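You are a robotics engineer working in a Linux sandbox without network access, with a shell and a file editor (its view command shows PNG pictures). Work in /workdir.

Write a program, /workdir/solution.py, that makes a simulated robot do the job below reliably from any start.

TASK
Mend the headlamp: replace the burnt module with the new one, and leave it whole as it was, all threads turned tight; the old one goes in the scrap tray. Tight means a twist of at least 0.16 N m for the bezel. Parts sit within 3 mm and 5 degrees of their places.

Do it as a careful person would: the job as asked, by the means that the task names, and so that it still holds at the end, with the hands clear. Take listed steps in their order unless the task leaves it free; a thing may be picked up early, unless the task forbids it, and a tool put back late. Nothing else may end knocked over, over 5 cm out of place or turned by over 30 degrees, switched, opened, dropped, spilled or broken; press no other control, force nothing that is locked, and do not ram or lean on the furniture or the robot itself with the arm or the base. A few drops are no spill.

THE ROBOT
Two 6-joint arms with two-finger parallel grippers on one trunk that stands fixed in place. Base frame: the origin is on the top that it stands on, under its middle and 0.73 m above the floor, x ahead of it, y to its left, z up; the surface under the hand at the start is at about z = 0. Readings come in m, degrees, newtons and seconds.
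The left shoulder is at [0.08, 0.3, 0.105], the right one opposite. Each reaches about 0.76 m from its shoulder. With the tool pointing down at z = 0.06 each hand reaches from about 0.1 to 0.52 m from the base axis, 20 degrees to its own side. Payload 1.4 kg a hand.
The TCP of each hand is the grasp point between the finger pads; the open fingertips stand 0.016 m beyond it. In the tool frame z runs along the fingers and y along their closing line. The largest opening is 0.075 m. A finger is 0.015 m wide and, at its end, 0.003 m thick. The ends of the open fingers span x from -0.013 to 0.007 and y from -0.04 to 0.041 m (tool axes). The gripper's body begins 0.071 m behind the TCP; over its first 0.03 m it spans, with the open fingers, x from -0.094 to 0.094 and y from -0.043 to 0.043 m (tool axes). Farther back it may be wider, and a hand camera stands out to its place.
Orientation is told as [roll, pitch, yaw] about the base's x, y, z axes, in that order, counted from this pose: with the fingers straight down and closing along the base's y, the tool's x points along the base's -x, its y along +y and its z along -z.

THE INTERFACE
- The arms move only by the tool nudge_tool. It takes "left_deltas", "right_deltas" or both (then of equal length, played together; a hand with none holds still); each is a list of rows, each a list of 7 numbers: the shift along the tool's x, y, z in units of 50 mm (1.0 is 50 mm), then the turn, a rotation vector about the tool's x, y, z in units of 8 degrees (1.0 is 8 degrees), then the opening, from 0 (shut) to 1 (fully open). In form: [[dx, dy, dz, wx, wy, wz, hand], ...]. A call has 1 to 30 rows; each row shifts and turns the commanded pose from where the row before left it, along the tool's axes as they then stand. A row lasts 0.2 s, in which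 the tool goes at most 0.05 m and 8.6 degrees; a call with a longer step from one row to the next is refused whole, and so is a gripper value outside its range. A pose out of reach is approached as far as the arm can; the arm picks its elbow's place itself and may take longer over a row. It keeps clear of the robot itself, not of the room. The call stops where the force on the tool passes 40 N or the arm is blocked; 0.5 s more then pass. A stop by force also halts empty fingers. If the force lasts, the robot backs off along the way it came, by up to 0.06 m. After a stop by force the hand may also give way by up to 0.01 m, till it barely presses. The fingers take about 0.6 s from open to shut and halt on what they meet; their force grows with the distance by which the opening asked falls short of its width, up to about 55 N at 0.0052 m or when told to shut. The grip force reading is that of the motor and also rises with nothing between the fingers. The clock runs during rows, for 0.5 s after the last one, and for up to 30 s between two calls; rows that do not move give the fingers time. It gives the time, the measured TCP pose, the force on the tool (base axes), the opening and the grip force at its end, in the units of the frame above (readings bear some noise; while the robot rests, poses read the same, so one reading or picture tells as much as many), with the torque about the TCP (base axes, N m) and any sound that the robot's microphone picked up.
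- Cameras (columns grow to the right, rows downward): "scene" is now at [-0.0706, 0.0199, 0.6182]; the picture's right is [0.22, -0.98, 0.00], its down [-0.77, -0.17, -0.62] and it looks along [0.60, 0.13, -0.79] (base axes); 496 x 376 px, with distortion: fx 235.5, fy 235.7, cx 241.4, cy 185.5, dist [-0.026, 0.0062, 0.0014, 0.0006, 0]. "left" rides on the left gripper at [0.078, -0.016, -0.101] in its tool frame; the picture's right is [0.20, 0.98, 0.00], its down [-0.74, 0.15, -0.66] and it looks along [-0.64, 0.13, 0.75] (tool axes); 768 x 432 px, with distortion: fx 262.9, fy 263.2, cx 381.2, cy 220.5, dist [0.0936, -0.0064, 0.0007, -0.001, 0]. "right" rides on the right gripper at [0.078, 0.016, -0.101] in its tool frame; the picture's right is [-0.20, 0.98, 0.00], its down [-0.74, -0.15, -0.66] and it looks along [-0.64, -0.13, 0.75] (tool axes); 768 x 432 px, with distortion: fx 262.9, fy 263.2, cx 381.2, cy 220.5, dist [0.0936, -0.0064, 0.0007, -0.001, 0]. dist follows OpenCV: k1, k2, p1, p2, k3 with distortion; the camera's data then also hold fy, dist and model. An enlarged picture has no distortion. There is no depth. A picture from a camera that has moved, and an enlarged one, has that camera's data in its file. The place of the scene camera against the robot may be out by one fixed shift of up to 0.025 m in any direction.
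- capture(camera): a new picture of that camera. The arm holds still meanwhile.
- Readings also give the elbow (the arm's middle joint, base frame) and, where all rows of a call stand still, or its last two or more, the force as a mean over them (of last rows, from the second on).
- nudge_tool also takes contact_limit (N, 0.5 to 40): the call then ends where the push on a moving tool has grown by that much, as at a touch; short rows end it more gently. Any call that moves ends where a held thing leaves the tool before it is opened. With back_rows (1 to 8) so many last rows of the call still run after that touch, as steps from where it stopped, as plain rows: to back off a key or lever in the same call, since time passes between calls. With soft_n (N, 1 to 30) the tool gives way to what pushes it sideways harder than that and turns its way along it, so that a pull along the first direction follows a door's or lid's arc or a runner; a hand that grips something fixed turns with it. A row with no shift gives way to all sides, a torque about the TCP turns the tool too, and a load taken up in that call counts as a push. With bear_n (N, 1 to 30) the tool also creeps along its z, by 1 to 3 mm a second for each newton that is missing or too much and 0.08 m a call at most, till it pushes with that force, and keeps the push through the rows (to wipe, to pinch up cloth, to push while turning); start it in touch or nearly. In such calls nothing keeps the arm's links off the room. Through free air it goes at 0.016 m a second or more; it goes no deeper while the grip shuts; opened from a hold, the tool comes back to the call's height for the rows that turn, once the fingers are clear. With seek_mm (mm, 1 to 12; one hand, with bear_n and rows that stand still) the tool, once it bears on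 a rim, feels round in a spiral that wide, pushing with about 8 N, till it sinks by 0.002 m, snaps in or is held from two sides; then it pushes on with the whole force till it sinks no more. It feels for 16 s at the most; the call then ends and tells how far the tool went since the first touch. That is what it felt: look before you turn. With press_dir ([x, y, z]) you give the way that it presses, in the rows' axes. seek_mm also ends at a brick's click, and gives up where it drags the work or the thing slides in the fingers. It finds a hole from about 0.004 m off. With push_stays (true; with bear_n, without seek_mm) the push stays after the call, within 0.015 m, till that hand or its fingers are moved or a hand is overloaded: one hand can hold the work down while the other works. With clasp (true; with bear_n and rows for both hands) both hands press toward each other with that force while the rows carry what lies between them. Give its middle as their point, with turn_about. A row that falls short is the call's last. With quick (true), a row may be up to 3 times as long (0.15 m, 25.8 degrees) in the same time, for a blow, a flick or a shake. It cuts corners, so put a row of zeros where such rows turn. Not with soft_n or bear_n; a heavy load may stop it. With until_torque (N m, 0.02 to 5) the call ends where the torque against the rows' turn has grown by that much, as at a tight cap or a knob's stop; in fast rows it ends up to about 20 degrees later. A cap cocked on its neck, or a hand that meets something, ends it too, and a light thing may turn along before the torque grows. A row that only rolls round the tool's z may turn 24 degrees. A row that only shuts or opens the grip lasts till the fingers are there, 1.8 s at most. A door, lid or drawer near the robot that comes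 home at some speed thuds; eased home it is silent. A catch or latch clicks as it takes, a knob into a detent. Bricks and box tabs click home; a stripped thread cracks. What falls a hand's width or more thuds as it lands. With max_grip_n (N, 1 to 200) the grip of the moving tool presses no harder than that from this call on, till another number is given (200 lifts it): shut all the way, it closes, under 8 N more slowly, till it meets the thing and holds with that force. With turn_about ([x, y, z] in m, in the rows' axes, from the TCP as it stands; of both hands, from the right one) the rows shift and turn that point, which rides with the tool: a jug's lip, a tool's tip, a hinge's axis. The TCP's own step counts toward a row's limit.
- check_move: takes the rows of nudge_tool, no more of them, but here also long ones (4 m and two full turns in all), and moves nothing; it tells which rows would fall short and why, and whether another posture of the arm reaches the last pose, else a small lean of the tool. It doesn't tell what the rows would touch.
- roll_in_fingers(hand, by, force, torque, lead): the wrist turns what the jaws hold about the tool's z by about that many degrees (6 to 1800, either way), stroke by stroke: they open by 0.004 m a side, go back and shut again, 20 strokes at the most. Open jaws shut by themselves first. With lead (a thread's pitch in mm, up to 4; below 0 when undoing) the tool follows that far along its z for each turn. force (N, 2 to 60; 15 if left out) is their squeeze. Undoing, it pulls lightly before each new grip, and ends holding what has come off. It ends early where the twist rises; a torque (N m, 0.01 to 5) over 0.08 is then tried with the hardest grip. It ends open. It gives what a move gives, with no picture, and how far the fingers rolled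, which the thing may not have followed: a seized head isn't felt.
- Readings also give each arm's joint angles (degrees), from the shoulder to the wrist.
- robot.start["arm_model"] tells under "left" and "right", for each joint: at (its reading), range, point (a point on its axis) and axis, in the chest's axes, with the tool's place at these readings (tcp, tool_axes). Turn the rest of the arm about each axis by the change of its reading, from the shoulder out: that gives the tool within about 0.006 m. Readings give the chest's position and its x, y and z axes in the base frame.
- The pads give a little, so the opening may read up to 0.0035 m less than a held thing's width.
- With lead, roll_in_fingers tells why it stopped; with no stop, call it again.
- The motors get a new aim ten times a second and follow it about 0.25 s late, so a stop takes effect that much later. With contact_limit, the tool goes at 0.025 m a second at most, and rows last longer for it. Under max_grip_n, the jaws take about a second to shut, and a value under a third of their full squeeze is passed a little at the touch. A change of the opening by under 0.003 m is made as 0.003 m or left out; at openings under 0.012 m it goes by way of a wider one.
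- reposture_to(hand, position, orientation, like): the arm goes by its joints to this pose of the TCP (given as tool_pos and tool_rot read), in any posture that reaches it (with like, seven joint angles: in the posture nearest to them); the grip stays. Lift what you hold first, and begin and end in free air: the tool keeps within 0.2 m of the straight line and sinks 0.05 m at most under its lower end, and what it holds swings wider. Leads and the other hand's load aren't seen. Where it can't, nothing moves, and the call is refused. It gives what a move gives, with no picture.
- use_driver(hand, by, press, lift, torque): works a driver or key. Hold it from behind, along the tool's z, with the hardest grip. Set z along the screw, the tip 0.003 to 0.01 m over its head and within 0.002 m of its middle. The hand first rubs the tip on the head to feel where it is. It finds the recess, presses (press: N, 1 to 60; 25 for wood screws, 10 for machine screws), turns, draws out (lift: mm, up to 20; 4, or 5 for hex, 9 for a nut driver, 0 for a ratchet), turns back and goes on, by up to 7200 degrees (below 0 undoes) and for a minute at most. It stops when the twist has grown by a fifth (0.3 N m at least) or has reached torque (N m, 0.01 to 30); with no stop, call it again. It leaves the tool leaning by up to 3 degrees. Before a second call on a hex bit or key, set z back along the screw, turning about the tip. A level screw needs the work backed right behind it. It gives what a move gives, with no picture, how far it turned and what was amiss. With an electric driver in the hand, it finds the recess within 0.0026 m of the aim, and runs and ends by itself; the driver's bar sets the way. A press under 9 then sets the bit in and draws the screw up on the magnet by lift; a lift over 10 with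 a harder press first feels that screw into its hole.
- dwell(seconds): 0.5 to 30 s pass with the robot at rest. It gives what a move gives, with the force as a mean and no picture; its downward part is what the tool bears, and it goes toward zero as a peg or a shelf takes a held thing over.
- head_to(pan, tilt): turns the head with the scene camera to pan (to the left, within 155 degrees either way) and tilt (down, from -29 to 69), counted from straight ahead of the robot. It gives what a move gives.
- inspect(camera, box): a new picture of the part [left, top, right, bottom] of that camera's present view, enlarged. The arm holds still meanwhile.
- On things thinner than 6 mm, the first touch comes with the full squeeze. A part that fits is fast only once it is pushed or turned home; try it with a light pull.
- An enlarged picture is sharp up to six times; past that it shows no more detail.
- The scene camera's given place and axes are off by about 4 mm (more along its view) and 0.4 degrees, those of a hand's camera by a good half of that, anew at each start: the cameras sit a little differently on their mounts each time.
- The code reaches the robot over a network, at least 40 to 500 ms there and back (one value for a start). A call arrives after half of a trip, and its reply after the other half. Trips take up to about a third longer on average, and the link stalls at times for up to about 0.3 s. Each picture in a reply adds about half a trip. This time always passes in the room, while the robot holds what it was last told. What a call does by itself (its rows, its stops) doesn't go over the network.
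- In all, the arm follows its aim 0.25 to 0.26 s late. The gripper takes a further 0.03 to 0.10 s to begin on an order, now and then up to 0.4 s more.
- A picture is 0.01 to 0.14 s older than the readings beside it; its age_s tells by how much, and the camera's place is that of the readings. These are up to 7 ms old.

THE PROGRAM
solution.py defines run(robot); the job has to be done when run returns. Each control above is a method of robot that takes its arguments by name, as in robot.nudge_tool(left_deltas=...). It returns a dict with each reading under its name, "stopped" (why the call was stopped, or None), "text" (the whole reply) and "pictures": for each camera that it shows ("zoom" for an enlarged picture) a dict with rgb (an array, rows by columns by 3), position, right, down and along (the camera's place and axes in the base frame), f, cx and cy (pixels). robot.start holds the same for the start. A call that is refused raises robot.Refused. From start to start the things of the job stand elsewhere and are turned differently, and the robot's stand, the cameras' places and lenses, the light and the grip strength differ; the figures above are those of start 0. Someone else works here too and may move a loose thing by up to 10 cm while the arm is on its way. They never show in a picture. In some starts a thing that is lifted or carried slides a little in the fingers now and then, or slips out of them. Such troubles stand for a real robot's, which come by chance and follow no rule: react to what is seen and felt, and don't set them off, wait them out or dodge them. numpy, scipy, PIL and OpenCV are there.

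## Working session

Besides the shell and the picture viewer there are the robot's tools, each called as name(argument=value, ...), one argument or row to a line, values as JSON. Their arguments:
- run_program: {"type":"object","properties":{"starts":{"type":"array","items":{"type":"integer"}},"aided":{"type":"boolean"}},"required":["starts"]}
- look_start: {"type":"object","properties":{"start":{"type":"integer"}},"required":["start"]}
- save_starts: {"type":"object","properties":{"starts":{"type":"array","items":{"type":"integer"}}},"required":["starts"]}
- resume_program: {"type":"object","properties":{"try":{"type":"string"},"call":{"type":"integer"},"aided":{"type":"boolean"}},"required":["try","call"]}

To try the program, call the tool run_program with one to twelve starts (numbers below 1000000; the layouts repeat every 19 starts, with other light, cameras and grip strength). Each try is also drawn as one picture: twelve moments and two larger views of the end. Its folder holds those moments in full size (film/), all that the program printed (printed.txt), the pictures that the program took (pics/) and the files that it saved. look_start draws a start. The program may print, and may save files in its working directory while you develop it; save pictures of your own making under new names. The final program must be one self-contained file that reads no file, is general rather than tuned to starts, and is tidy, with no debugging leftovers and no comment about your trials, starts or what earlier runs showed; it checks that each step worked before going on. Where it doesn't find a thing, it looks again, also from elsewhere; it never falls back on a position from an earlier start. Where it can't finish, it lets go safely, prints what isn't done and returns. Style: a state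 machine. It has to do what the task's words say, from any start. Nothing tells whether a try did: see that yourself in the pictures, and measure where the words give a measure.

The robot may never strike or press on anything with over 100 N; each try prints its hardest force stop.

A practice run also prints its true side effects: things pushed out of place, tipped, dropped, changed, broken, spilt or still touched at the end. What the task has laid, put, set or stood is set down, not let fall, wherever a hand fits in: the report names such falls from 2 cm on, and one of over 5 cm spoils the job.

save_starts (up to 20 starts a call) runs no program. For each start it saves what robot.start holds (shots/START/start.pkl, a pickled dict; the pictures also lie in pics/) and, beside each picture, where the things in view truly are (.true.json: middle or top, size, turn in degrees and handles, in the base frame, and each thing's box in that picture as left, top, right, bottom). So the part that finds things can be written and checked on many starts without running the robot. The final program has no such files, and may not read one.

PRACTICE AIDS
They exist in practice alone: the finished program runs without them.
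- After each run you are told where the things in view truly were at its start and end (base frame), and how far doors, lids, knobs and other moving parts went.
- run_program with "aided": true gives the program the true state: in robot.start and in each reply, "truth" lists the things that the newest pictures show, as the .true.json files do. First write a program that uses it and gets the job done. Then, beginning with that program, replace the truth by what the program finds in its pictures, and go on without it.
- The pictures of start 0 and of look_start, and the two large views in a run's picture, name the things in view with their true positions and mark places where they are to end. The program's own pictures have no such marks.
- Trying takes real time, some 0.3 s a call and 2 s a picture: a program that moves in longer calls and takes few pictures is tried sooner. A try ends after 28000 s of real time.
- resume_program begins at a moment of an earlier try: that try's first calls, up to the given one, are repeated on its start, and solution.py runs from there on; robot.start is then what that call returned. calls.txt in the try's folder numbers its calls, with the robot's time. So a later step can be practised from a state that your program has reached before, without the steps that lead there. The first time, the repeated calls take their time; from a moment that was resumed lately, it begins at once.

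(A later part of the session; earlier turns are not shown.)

View /workdir/pics/m.png

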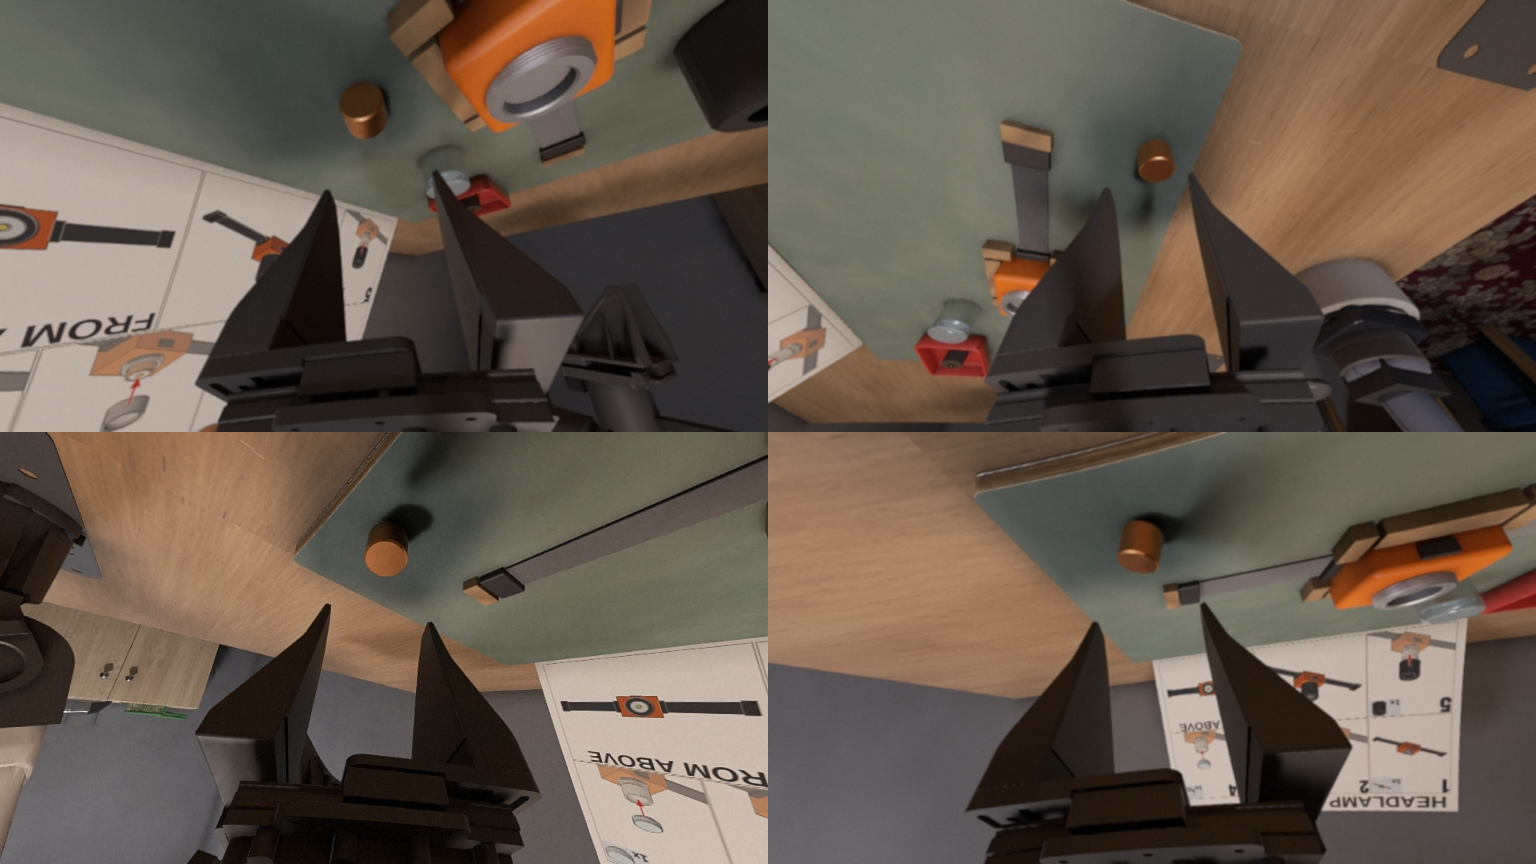

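```bash
cd /workdir && ls && wc -l src/*
```

```text
__pycache__
an1.py
bfit.py
build.py
bundle.py
col.py
dev.py
ds.py
ds6.pkl
ed.py
exp.py
fing.py
fing2.py
fing3.py
fing4.py
fingers.pkl
green.py
kin.py
lamp.py
lamp_033.py
looks.pkl
lst.py
mont.py
pics
replay1.py
runs
scene.pkl
sh.sh
shots
shw.py
solution.py
src
src_v1
src_v2
start0
stub.py
t_arm.py
t_b.py
t_b2.py
t_bn.py
t_bz.py
t_cal.py
t_col.py
t_col2.py
t_face.py
t_ft.py
t_lean.py
t_nf.py
t_nm.py
t_om.py
t_op.py
t_op2.py
t_part.py
t_pipe.py
t_plan.py
t_reach.py
t_rep.py
t_rep2.py
t_rim.py
t_sh.py
t_share.py
t_slide.py
t_slip.py
t_snap.py
t_st.py
t_top.py
t_var.py
vf.py
x2.py
xlib.py
   45 src/00_head.py
  117 src/10_geometry.py
  165 src/20_view.py
  110 src/30_calib.py
  227 src/40_parts.py
  196 src/50_arm.py
  636 src/60_job.py
 1496 total
```

```bash
cd /workdir && cat src/60_job.py
```

```text
# ---------------------------------------------------------------- the job

class Step(Enum):
    SURVEY = "find the things"
    RIGHT = "stand up what has toppled"
    UNSCREW = "unscrew the bezel"
    PARK_BEZEL = "take off the bezel"
    JOIN_OPTICS = "put the lens back on the reflector"
    PARK_OPTICS = "take off the reflector and lens"
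    SCRAP_OLD = "put the burnt module in the scrap tray"
    FIT_NEW = "put in the new module"
    FIT_OPTICS = "put back the reflector and lens"
    FIT_BEZEL = "put back the bezel"
    TIGHTEN = "screw the bezel tight"
    WITHDRAW = "draw the hands clear"
    DONE = "finish"
    RECOVER = "free the hands"


# Points just off the gripper's underside and the sloping backs of its fingers, in tool axes.
HAND = np.vstack([grid((0.094, 0.0235), (0.075, 0.025), (0, 1)) - 0.066 * UP,
                  *(np.linspace([-0.015, y, 0.008], [-0.09, y, -0.062], 5) for y in (-0.03, 0, 0.03))])
STROKE = 100
SPINS = (0, -30, 30, -60, 60, -90, 90, -STROKE, STROKE)
BACK_TURN = 30
THREAD = 1150
PITCH = 0.0015
BEZEL_HOME = 0.0433
LOOSE_GRIP = 5
TUMBLE = 33
TRIES = 4
SETBACKS = 8


def tilt_of(pose):
    return float(np.degrees(np.arccos(min(1.0, pose[2, 2]))))


class Job:
    """The state machine, with all that is known of the things.

    feet tells where the lamp's neck is and where each part is that is not being carried, toppled the poses of
    those that do not stand upright, vacated where a part was last lifted from, and wound by how many degrees
    the bezel may still be screwed on.
    """

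    def __init__(self, robot):
        self.robot = robot
        self.arms = []
        self.scene = self.tray = self.vacated = None
        self.feet, self.toppled, self.wound = {}, {}, THREAD
        self.step, self.done = Step.SURVEY, set()
        self.setbacks, self.tried = Counter(), Counter()

    # -- what is where

    @property
    def lamp(self):
        return self.feet[NECK]

    def seat_of(self, part):
        return self.feet[part.base] + part.seat * UP

    def over_seat(self, part, point):
        return part.base in self.feet and distance(point, self.feet[part.base]) < 0.012

    def mounted(self, part):
        return part in self.feet and self.over_seat(part, self.feet[part])

    def in_tray(self, points):
        return np.linalg.norm((points - self.tray)[..., :2], axis=-1) < TRAY_SIDES[0] / 2

    def ground(self, points):
        """The points moved down or up onto the board, the bench beside it or the tray's floor."""
        on_board = np.all(np.abs(points[..., :2]) < BOARD_HALF + 0.005, -1)
        heights = np.where(self.in_tray(points), TRAY_FLOOR, BOARD_TOP * on_board)
        return np.concatenate([points[..., :2], heights[..., None]], -1)

    def skyline(self):
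        """Height at which things pass over all that stands on the board."""
        tops = [foot[2] + part.height for part, foot in self.feet.items()]
        return 0.008 + max(tops, default=BEZEL_HOME + BEZEL.height)

    def obstacles(self, part):
        """All things but the part as posts, each a top and a radius: other parts, the tray, the cradle, the strap."""
        posts = [(foot + other.height * UP, other.radius) for other, foot in self.feet.items() if other is not part]
        posts += [(at_height(self.tray, TRAY_RIM), 0.057), (self.lamp, 0.05)]
        return posts + [(at_height(self.lamp + [0, y, 0], STRAP_TOP), 0.02) for y in np.arange(-5, 6) * 0.03]

    # -- seeing

    def overview(self):
        """An enlarged view of the board from the scene camera."""
        box = self.scene.box_round(grid(*[(half + 0.05, 2 * half + 0.1) for half in BOARD_HALF], (0, 1)))
        view = View(self.robot.inspect(camera="scene", box=box)["pictures"]["zoom"])
        view.pose = self.scene.pose
        return view

    def views(self):
        """Views of the board from above and then from nearby."""
        for arm in self.arms:
            self.rest(arm)
        yield self.overview()
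        for arm in self.arms:
            for spin in (0, 60, -60):
                yield self.look_over_board(arm, spin)

    def find(self, view, part, shape):
        """Pose of the part, in that shape, if it rests free anywhere in the view, or None."""
        places = self.ground(grid((BOARD_HALF[0] + 0.1, 0.002), (BOARD_HALF[1] + 0.1, 0.002), (0, 1)))
        for other, foot in self.feet.items():
            if other is not part:
                taken = 0.04 if other is NECK else other.radius + part.radius / 2
                places = places[np.linalg.norm((places - foot)[:, :2], axis=1) > taken]
        best, merit = None, 0.55
        for foot in shape.likely_feet(view, places):
            for posture in shape.postures(foot):
                for pose, support in shape.spot(view, posture, 0.005, FLAT):
                    if support > merit and shape.unlikeness(view, self.ground(pose[None, :3, 3])) < 0.6:
                        best, merit = pose, support
        return best

    def find_toppled(self, view, part):
        pose = self.find(view, part, TOPPLED[part])
        if pose is not None:
            self.feet[part], self.toppled[part] = self.ground(pose[:3, 3]), pose
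        return pose is not None

    def search(self, arm, part):
        """Finds a part that is not where it was, first from where the hand is."""
        self.toppled.pop(part, None)
        if part is OPTICS:
            self.check_joined(arm)
        views = []
        for view in itertools.chain([arm.look()], self.views()):
            pose = self.find(view, part, part)
            if pose is not None:
                self.feet[part] = self.ground(pose[:3, 3])
                return
            views.append(view)
        toppled = any(self.find_toppled(view, part) for view in views)
        raise Trouble(f"the {part.name} " + ("has toppled" if toppled else "is nowhere to be seen"))

    def sight(self, arm, part, reach):
        """Foot of a part that stands near where it was last seen, or None. A bare neck shows where to look."""
        foot, mounted = self.feet[part], self.mounted(part)
        guesses = [(foot, reach, STANDING), (foot, reach, PERCHED)][:1 + mounted]
        if mounted and part.base is NECK and part is not BEZEL:
            neck, = arm.measure(arm.look(), (NECK_SIDE, frame(origin=self.lamp), max(reach, 0.008), STANDING))
            if neck is not None:
                self.feet[NECK] = at_height(neck[:3, 3], BODY_TOP)
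                guesses[0] = (self.seat_of(part), 0.002, STANDING)
        for guess, reach, play in guesses:
            pose, = arm.measure(arm.look(), (part, frame(origin=guess), reach, play))
            if pose is not None:
                self.feet[part] = pose[:3, 3] if mounted else at_height(pose[:3, 3], foot[2])
                return pose[:3, 3]
        return None

    def regard(self, arm, *more):
        """Notes how the part sits in the fingers, and measures more shapes in the same view."""
        pose, *poses = arm.measure(arm.look(), (arm.part, arm.held, 0.005, HELD), *more)
        if pose is None:
            raise Trouble(f"the {arm.part.name} has shifted in the fingers")
        arm.hold = np.linalg.inv(pose) @ arm.tool
        return poses

    def check_reflector(self, arm):
        """The fingers close on the reflector and the lens alike, so they cannot feel the reflector's loss."""
        if arm.part is OPTICS:
            close = arm.close_up(arm.look(), OPTICS.hull(arm.held))
            if REFLECTOR_FOOT.fit(close, arm.held, arm.held, FLAT)[1] < 0.55:
                raise Trouble("the reflector is not seen under the lens")

    def check_joined(self, arm):
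        """Looks whether the reflector or the lens stands alone where the two were thought to be."""
        foot = self.feet[OPTICS]
        for half, other, guess in ((REFLECTOR, LENS, self.ground(foot)), (LENS, REFLECTOR, self.vacated)):
            pose, = arm.measure(arm.look(), (half, frame(origin=foot), 0.018, STANDING))
            if pose is not None:
                del self.feet[OPTICS]
                self.feet.update({half: at_height(pose[:3, 3], foot[2]), other: guess})
                raise Trouble("the lens has come off the reflector")

    def seek_tray(self, arm):
        """Looks for the tray from the hand, from the head and from farther back."""
        def views():
            yield arm.look()
            yield self.overview()
            self.travel(arm, self.lamp + 0.1 * unit(at_height(arm.shoulder - self.lamp, 0)) + 0.08 * UP, 0)
            yield arm.look()
            yield self.overview()

        for tray in map(find_tray, views()):
            if tray is not None:
                return tray
        raise Trouble("the tray is not seen")

    # -- moving

    def clear_height(self, arm):
        """Height of the foot at which the fingertips, and a part between them, pass over everything."""
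        lowest = min(0, arm.tips) if arm.part else arm.tips
        return self.skyline() + 0.005 - lowest

    def travel(self, arm, point, spin, hold=None):
        arm.rise(self.clear_height(arm))
        if hold is not None:
            arm.hold = hold
        arm.move(at_height(point, max(point[2], self.clear_height(arm))), spin)

    def rest(self, arm):
        point = at_height(arm.shoulder + 0.24 * arm.ahead + 0.09 * arm.outward, 0.15)
        if distance(arm.tool[:3, 3], point) > 0.03:
            self.travel(arm, point, 0, frame(FINGERS_DOWN))

    def use(self, arm):
        for other in self.arms:
            if other is not arm:
                self.rest(other)
        return arm

    def look_over_board(self, arm, spin):
        way = unit(at_height(-arm.shoulder, 0))
        self.travel(self.use(arm), at_height(arm.shoulder + 0.26 * way, 0.17), spin, frame(FINGERS_DOWN))
        return arm.look()

    # -- planning

    def crowding(self, part, pose, hold):
        """How far the open fingers and the back of the hand would stand into other things."""
        fingers = apply(pose, [[0, y * (part.radius + 0.022), 0] for y in (-1, 1)])
        points = np.vstack([fingers, apply(pose @ hold, HAND)])
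        return sum(np.minimum(radius - np.linalg.norm((points - top)[:, :2], axis=1), top[2] - points[:, 2]).max(initial=0)
                   for top, radius in self.obstacles(part) if distance(top, pose[:3, 3]) > radius)

    def best_spin(self, arm, part, foot, hold, spins=SPINS):
        """Merit and spin for handling the part at that place; a spin that has failed counts less."""
        on_lamp = distance(foot, self.lamp) < 0.012
        high = at_height(foot, max(self.skyline(), foot[2] + part.height + 0.008))
        back = BACK_TURN if on_lamp and part is BEZEL else 0

        def merit(spin):
            reach = min(6, arm.margin(foot, spin, hold), arm.margin(high, spin - back, hold))
            crowding = 0 if on_lamp else self.crowding(part, arm.stand(foot, spin), hold)
            return reach - abs(spin) / 100 - 200 * crowding - self.tried[arm, spin]

        return max((merit(spin), spin) for spin in spins)

    def plan(self, part, goal):
        """The arm, its hold and its spin that best bring the part to the goal."""
        options = []
        for arm in self.arms:
            for lean in (0, 10, 18, 25):
                hold = hold_for(part.pads, lean)
                (here, spin), (there, _) = (self.best_spin(arm, part, foot, hold) for foot in (self.feet[part], goal))
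                way = 3 * distance(arm.shoulder, goal) + distance(arm.tool[:3, 3], self.lamp)
                options.append((min(here, there) + 0.2 * max(here, there) - lean / 15 - way, arm, hold, spin))
        merit, *choice = max(options, key=lambda option: option[0])
        if merit < -8:
            raise Trouble(f"the {part.name} is out of reach")
        return choice

    def plan_tumble(self, part):
        """The arm, its lean and its spin with which the fingers best close across a toppled part."""
        foot, pose, options = self.feet[part], self.toppled[part], []
        for arm, lean in itertools.product(self.arms, (TUMBLE, TUMBLE / 2, 0)):
            spins = (np.degrees(arm.bearing(foot) - np.arctan2(pose[1, 2], pose[0, 2])) + [0, 180]) % 360 - 180
            merit, spin = self.best_spin(arm, part, foot, hold_for(pose[2, 3] - foot[2], lean), spins)
            options.append((merit + lean / 15 - 3 * distance(arm.shoulder, foot), arm, lean, spin))
        return max(options, key=lambda option: option[0])[1:]

    def free_spots(self, part, arm, *shunned):
        """Places on the board, first the roomy ones between the lamp and the arm's shoulder."""
        circles = self.obstacles(part) + [(place, 0.025) for place in shunned]

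        def merit(spot):
            room = min(distance(spot, place) - radius for place, radius in circles) - part.radius
            return 10 * min(room, 0.035) - abs(distance(spot, arm.shoulder) - 0.27) - distance(spot, self.lamp)

        spots = grid((BOARD_HALF[0] - 0.0365, 0.0155), (BOARD_HALF[1] - 0.0405, 0.02), (0, 1))
        return sorted(self.ground(spots), key=merit, reverse=True)

    # -- taking

    def hover(self, arm, part, hold, spin):
        """Brings the open fingers over the part; False if it has turned up elsewhere."""
        self.travel(self.use(arm), self.feet[part], spin, hold)
        arm.open(2 * part.radius + 0.028)
        if self.sight(arm, part, 0.018) is not None:
            return True
        self.tried[arm, spin] += 1
        self.search(arm, part)
        return False

    def approach(self, part, goal):
        """Returns the arm that can bring the part to the goal, with its open fingers over the part."""
        for _ in range(TRIES):
            arm, hold, spin = self.plan(part, goal)
            if self.hover(arm, part, hold, spin):
                return arm
        raise Trouble(f"the {part.name} is not where it was seen")

    def reach_round(self, arm, part):
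        arm.move(at_height(self.feet[part], arm.held[2, 3]))
        arm.move(self.feet[part], step=0.008)

    def close_on(self, arm, part, squeeze=None):
        """Centres the open fingers on the part, which is nearly between them, and shuts them."""
        for _ in range(3):
            arm.settle(self.feet[part])
            foot = self.sight(arm, part, 0.004)
            if foot is None:
                self.tried[arm, arm.spin] += 1
                raise Trouble(f"the {part.name} is not between the fingers")
            if np.linalg.norm(arm.held[:3, 3] - foot) < 0.0018:
                break
        arm.close(part, squeeze)

    def twist_off(self, arm):
        """Draws the bezel out of the thread's start with a short turn back, and sees that the lamp stays behind."""
        foot, spin, views = arm.held[:3, 3], arm.spin - BACK_TURN, []
        for rise in (0.004, 0.01):
            arm.move(foot + rise * UP, spin, step=0.002, swing=4)
            views.append(arm.look())
            views[-1].hide(BEZEL.hull(arm.held), 0.002)
        if not stays_behind(self.lamp, *views):
            arm.move(foot, step=0.002)
            self.feet[BEZEL], self.wound = foot, 4 * STROKE
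            raise Trouble("the lamp comes up with the bezel")

    def lift(self, arm):
        foot = arm.held[:3, 3]
        if arm.part is BEZEL and self.over_seat(BEZEL, foot) and foot[2] < NECK_TOP + 0.003:
            self.twist_off(arm)
        arm.rise(self.clear_height(arm), step=0.008)

    def pick_up(self, part, goal):
        """Lifts the part clear with the arm that can bring it to the goal, and returns that arm."""
        arm = self.approach(part, goal)
        self.reach_round(arm, part)
        self.close_on(arm, part)
        self.vacated = self.feet.pop(part)
        for _ in range(TRIES):
            self.lift(arm)
            self.regard(arm)
            self.check_reflector(arm)
            if arm.held[2, 3] > self.skyline():
                return arm
        raise Trouble(f"the {part.name} does not come up")

    # -- putting

    def carry(self, arm, foot):
        self.travel(arm, foot, self.best_spin(arm, arm.part, foot, arm.hold)[1])

    def let_go(self, arm, foot):
        """Opens the fingers and draws back; returns where the part is then seen to stand, or None."""
        part = arm.part
        self.feet[part] = foot
        arm.open(2 * part.radius + 0.016)
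        arm.rise(self.clear_height(arm))
        return self.sight(arm, part, 0.008)

    def set_down(self, arm, foot):
        part = arm.part
        arm.move(foot + 0.014 * UP, step=0.012)
        self.regard(arm)
        arm.move(foot + 0.006 * UP)
        arm.move(foot - 0.0015 * UP, step=0.002)
        if self.let_go(arm, foot) is None:
            self.search(arm, part)

    def stand_aside(self, arm):
        """Stands the part on the board however low it hangs: on landing it slides up in a loosened grip."""
        part, hold = arm.part, arm.hold
        foot = self.free_spots(part, arm, self.vacated)[0]
        self.lift(arm)
        arm.hold = frame(origin=(part.height - arm.tips) * UP) @ hold
        self.carry(arm, foot)
        arm.move(foot + 0.005 * UP, step=0.012)
        arm.hold = hold
        arm.close(part, LOOSE_GRIP)
        arm.move(foot + (0.003 - arm.tips) * UP, step=0.003)
        if self.let_go(arm, foot) is None:
            self.search(arm, part)

    def park(self, part):
        nearer = min(self.arms, key=lambda arm: distance(arm.shoulder, self.lamp))
        arm = self.pick_up(part, self.free_spots(part, nearer)[0])
        foot = self.free_spots(part, arm)[0]
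        self.carry(arm, foot)
        self.set_down(arm, foot)

    def line_up(self, arm, hover, slack):
        """Holds the part so high right over its seat."""
        part = arm.part
        for _ in range(5):
            arm.settle(self.seat_of(part) + hover * UP)
            foot = self.feet[part.base]
            pose, = self.regard(arm, (NECK_SIDE if part is BEZEL else part.base, frame(origin=foot), 0.005, STANDING))
            if pose is not None:
                self.feet[part.base] = at_height(pose[:3, 3], foot[2])
            if distance(arm.held[:3, 3], self.seat_of(part)) < slack and tilt_of(arm.held) < 1.2:
                return

    def seated(self, arm, proud):
        self.regard(arm)
        return arm.held[2, 3] < self.seat_of(arm.part)[2] + proud

    def fit(self, part, hover, slack, proud):
        """Brings the part over its seat and lowers it from the hover height.

        It may be off the middle by slack beforehand, and over its seat by proud afterwards.
        """
        arm = self.pick_up(part, self.seat_of(part))
        for _ in range(TRIES):
            self.carry(arm, self.seat_of(part))
            arm.move(self.seat_of(part) + hover * UP, step=0.005)
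            self.line_up(arm, hover, slack)
            self.check_reflector(arm)
            pressed = self.seat_of(part) - 0.002 * UP
            arm.move(pressed, step=0.003)
            if self.seated(arm, proud):
                break
            arm.shake(pressed)
            if self.seated(arm, proud):
                break
            self.tried[arm, arm.spin] += 1
            self.lift(arm)
        else:
            raise Trouble(f"the {part.name} does not go onto its seat")
        foot = self.let_go(arm, self.seat_of(part))
        if foot is None or foot[2] > self.seat_of(part)[2] + proud + 0.0003:
            raise Trouble(f"the {part.name} does not sit right")

    # -- screwing

    def begin_strokes(self, spin):
        """Puts the open fingers of the better placed arm round the bezel on the lamp."""
        arm = min(self.arms, key=lambda arm: distance(arm.shoulder, self.lamp)
                  + 0.02 * distance(arm.tool[:3, 3], self.lamp))
        if not self.hover(arm, BEZEL, hold_for(BEZEL.pads, 0), spin):
            self.done.discard(Step.FIT_BEZEL)
            raise Trouble("the bezel is not on the lamp")
        self.reach_round(arm, BEZEL)
        return arm

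    def wind_on(self, arm, twists):
        """One stroke of screwing, in ever finer steps as the twist grows; True if it ends on the bezel's stop."""
        foot, load, loaded = self.feet[BEZEL], 0, 0
        while arm.spin < STROKE:
            angle = 2 if load > 0.15 else 6 if load > 0.07 else 20
            arm.move(foot - PITCH * (arm.spin + angle + STROKE) / 360 * UP, min(STROKE, arm.spin + angle))
            twists.append(arm.twist)
            load = arm.twist - np.median(twists[:20])
            loaded += angle * (load > 0.15)
            if load > 0.28 or loaded > 36:
                return True
        return False

    # -- the steps

    def survey(self):
        if not self.arms:
            self.scene = View(self.robot.start["pictures"]["scene"])
            base = find_board(self.scene)
            for pan in (0, 20, -20):
                if base is None:
                    self.robot.head_to(pan=pan, tilt=50)
                    self.scene = View(self.robot.capture(camera="scene")["pictures"]["scene"])
                    base = find_board(self.scene)
            if base is None:
                raise Trouble("the board is not seen")
            self.arms = [Arm(self.robot, side, base) for side in ("left", "right")]
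        for view in itertools.chain([self.scene], self.views()):
            lamp, self.tray = find_lamp(view), find_tray(view)
            if lamp is not None and self.tray is not None:
                break
        else:
            raise Trouble("the lamp or the tray is not seen")
        self.feet = {NECK: lamp, BEZEL: at_height(lamp, BEZEL_HOME)}
        for arm in sorted(self.arms, key=lambda arm: -distance(arm.shoulder, lamp)):
            for spin in (-50, 50, 0):
                self.look_over_board(arm, spin)
            if not arm.sure:
                raise Trouble(f"the {arm.side} hand does not see the board")
            if self.sight(arm, BEZEL, 0.02) is None:
                raise Trouble("the bezel is not seen")
        self.feet[NECK] = at_height(self.feet[BEZEL], BODY_TOP)
        self.feet.update({part: self.seat_of(part) for part in (OLD_MODULE, OPTICS)})
        self.search(arm, NEW_MODULE)

    def right(self):
        """Turns a toppled part on by a quarter and sets it down where there is room for the next."""
        part = next(iter(self.toppled))
        for closer_look in (True, False):
            arm, lean, spin = self.plan_tumble(part)
            pads = self.toppled[part][2, 3] - self.feet[part][2]
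            self.travel(self.use(arm), self.feet[part], spin, hold_for(pads, lean))
            arm.open(2 * part.radius + 0.028)
            if closer_look and not self.find_toppled(arm.look(), part):
                return self.search(arm, part)
        self.reach_round(arm, part)
        arm.settle(self.feet[part])
        arm.close(part)
        self.vacated, pose = self.feet.pop(part), self.toppled.pop(part)
        self.lift(arm)
        hold = hold_for(pads, -TUMBLE)
        (_, spin), spot = max(((self.best_spin(arm, part, spot, hold, (70, -70)), spot)
                               for spot in self.free_spots(part, arm)[:60]), key=lambda option: option[0])
        self.travel(arm, spot, spin)
        self.travel(arm, spot, spin, hold)
        foot = spot + (TOPPLED[part].middle(abs(tilt_of(pose) - lean - TUMBLE)) - pads) * UP
        arm.move(foot + 0.01 * UP, step=0.012)
        arm.move(foot - 0.001 * UP, step=0.002)
        self.feet[part] = spot
        arm.open(2 * part.radius + 0.016)
        self.travel(arm, spot, spin, hold_for(pads, 0))
        self.search(arm, part)

    def unscrew(self):
        arm = self.begin_strokes(STROKE)
        while self.wound > 0:
            arm.move(self.feet[BEZEL], STROKE)
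            self.close_on(arm, BEZEL, 30)
            arm.move(self.feet[BEZEL], -STROKE)
            self.wound -= 2 * STROKE
            arm.open()

    def park_bezel(self):
        self.park(BEZEL)

    def join_optics(self):
        self.approach(REFLECTOR, self.feet[REFLECTOR])
        self.fit(LENS, hover=0.014, slack=0.0012, proud=0.002)
        del self.feet[LENS]
        self.feet[OPTICS] = self.feet.pop(REFLECTOR)

    def park_optics(self):
        self.park(OPTICS)

    def scrap_old(self):
        arm = self.pick_up(OLD_MODULE, self.tray)
        for _ in range(TRIES):
            self.carry(arm, self.tray)
            self.tray = self.seek_tray(arm)
            if distance(arm.held[:3, 3], self.tray) < 0.008:
                return self.set_down(arm, self.tray)
        raise Trouble("the hand does not get over the tray")

    def fit_new(self):
        self.fit(NEW_MODULE, hover=0.015, slack=0.0015, proud=0.0025)

    def fit_optics(self):
        self.fit(OPTICS, hover=0.015, slack=0.0012, proud=0.0025)

    def fit_bezel(self):
        self.fit(BEZEL, hover=0.045, slack=0.001, proud=0.0012)

    def tighten(self):
        arm, twists = self.begin_strokes(-STROKE), []
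        self.wound = THREAD
        for _ in range(9):
            arm.move(self.feet[BEZEL], -STROKE)
            self.close_on(arm, BEZEL)
            stiff = self.wind_on(arm, twists)
            arm.open()
            if stiff:
                foot = self.sight(arm, BEZEL, 0.004)
                if foot is not None and foot[2] < BEZEL_HOME + 0.0015:
                    return
                break
        self.done.discard(Step.FIT_BEZEL)
        raise Trouble("the bezel does not screw home")

    def withdraw(self):
        for arm in self.arms:
            self.rest(arm)

    def recover(self):
        """Stands aside what a hand still carries; what has slipped out is first sought under the hand."""
        for arm in self.arms:
            part, below = arm.part, arm.held[:3, 3]
            if part and part not in self.feet and arm.holds(part):
                self.stand_aside(arm)
                continue
            if part and part not in self.feet:
                self.feet[part] = self.seat_of(part) if self.over_seat(part, below) else self.ground(below)
            if part:
                arm.open(2 * part.radius + 0.016)
            arm.rise(self.clear_height(arm))

    # -- the order of the steps

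    def steps_left(self):
        """Taking apart is due while the parts are in the way; the other steps until they are done."""
        due = {Step.RIGHT: bool(self.toppled),
               Step.UNSCREW: self.mounted(BEZEL) and self.wound > 0 and Step.FIT_BEZEL not in self.done,
               Step.PARK_BEZEL: self.mounted(BEZEL) and self.mounted(OLD_MODULE),
               Step.JOIN_OPTICS: REFLECTOR in self.feet,
               Step.PARK_OPTICS: self.mounted(OPTICS) and self.mounted(OLD_MODULE),
               Step.SCRAP_OLD: OLD_MODULE not in self.feet or not self.in_tray(self.feet[OLD_MODULE]),
               Step.RECOVER: False}
        return [step for step in Step if due.get(step, step not in self.done)]

    def run(self):
        while self.step is not Step.DONE:
            try:
                getattr(self, self.step.name.lower())()
                self.done.add(self.step)
                if self.step is not Step.RECOVER:
                    self.tried.clear()
                if self.step is self.steps_left()[0]:
                    raise Trouble("it has not come about")
                self.step = self.steps_left()[0]
            except Trouble as trouble:
                print(f"Trying to {self.step.value}: {trouble}.")
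                self.setbacks[self.step] += 1
                if self.setbacks[self.step] > SETBACKS:
                    return self.give_up()
                self.step = Step.RECOVER
        print("The headlamp is mended and the burnt module is in the scrap tray.")

    def give_up(self):
        with suppress(Trouble):
            self.recover()
        for arm in self.arms:
            with suppress(Trouble):
                arm.open()
                self.rest(arm)
        print("Not done: " + "; ".join(step.value for step in self.steps_left()[:-1]) + ".")


def run(robot):
    Job(robot).run()
```

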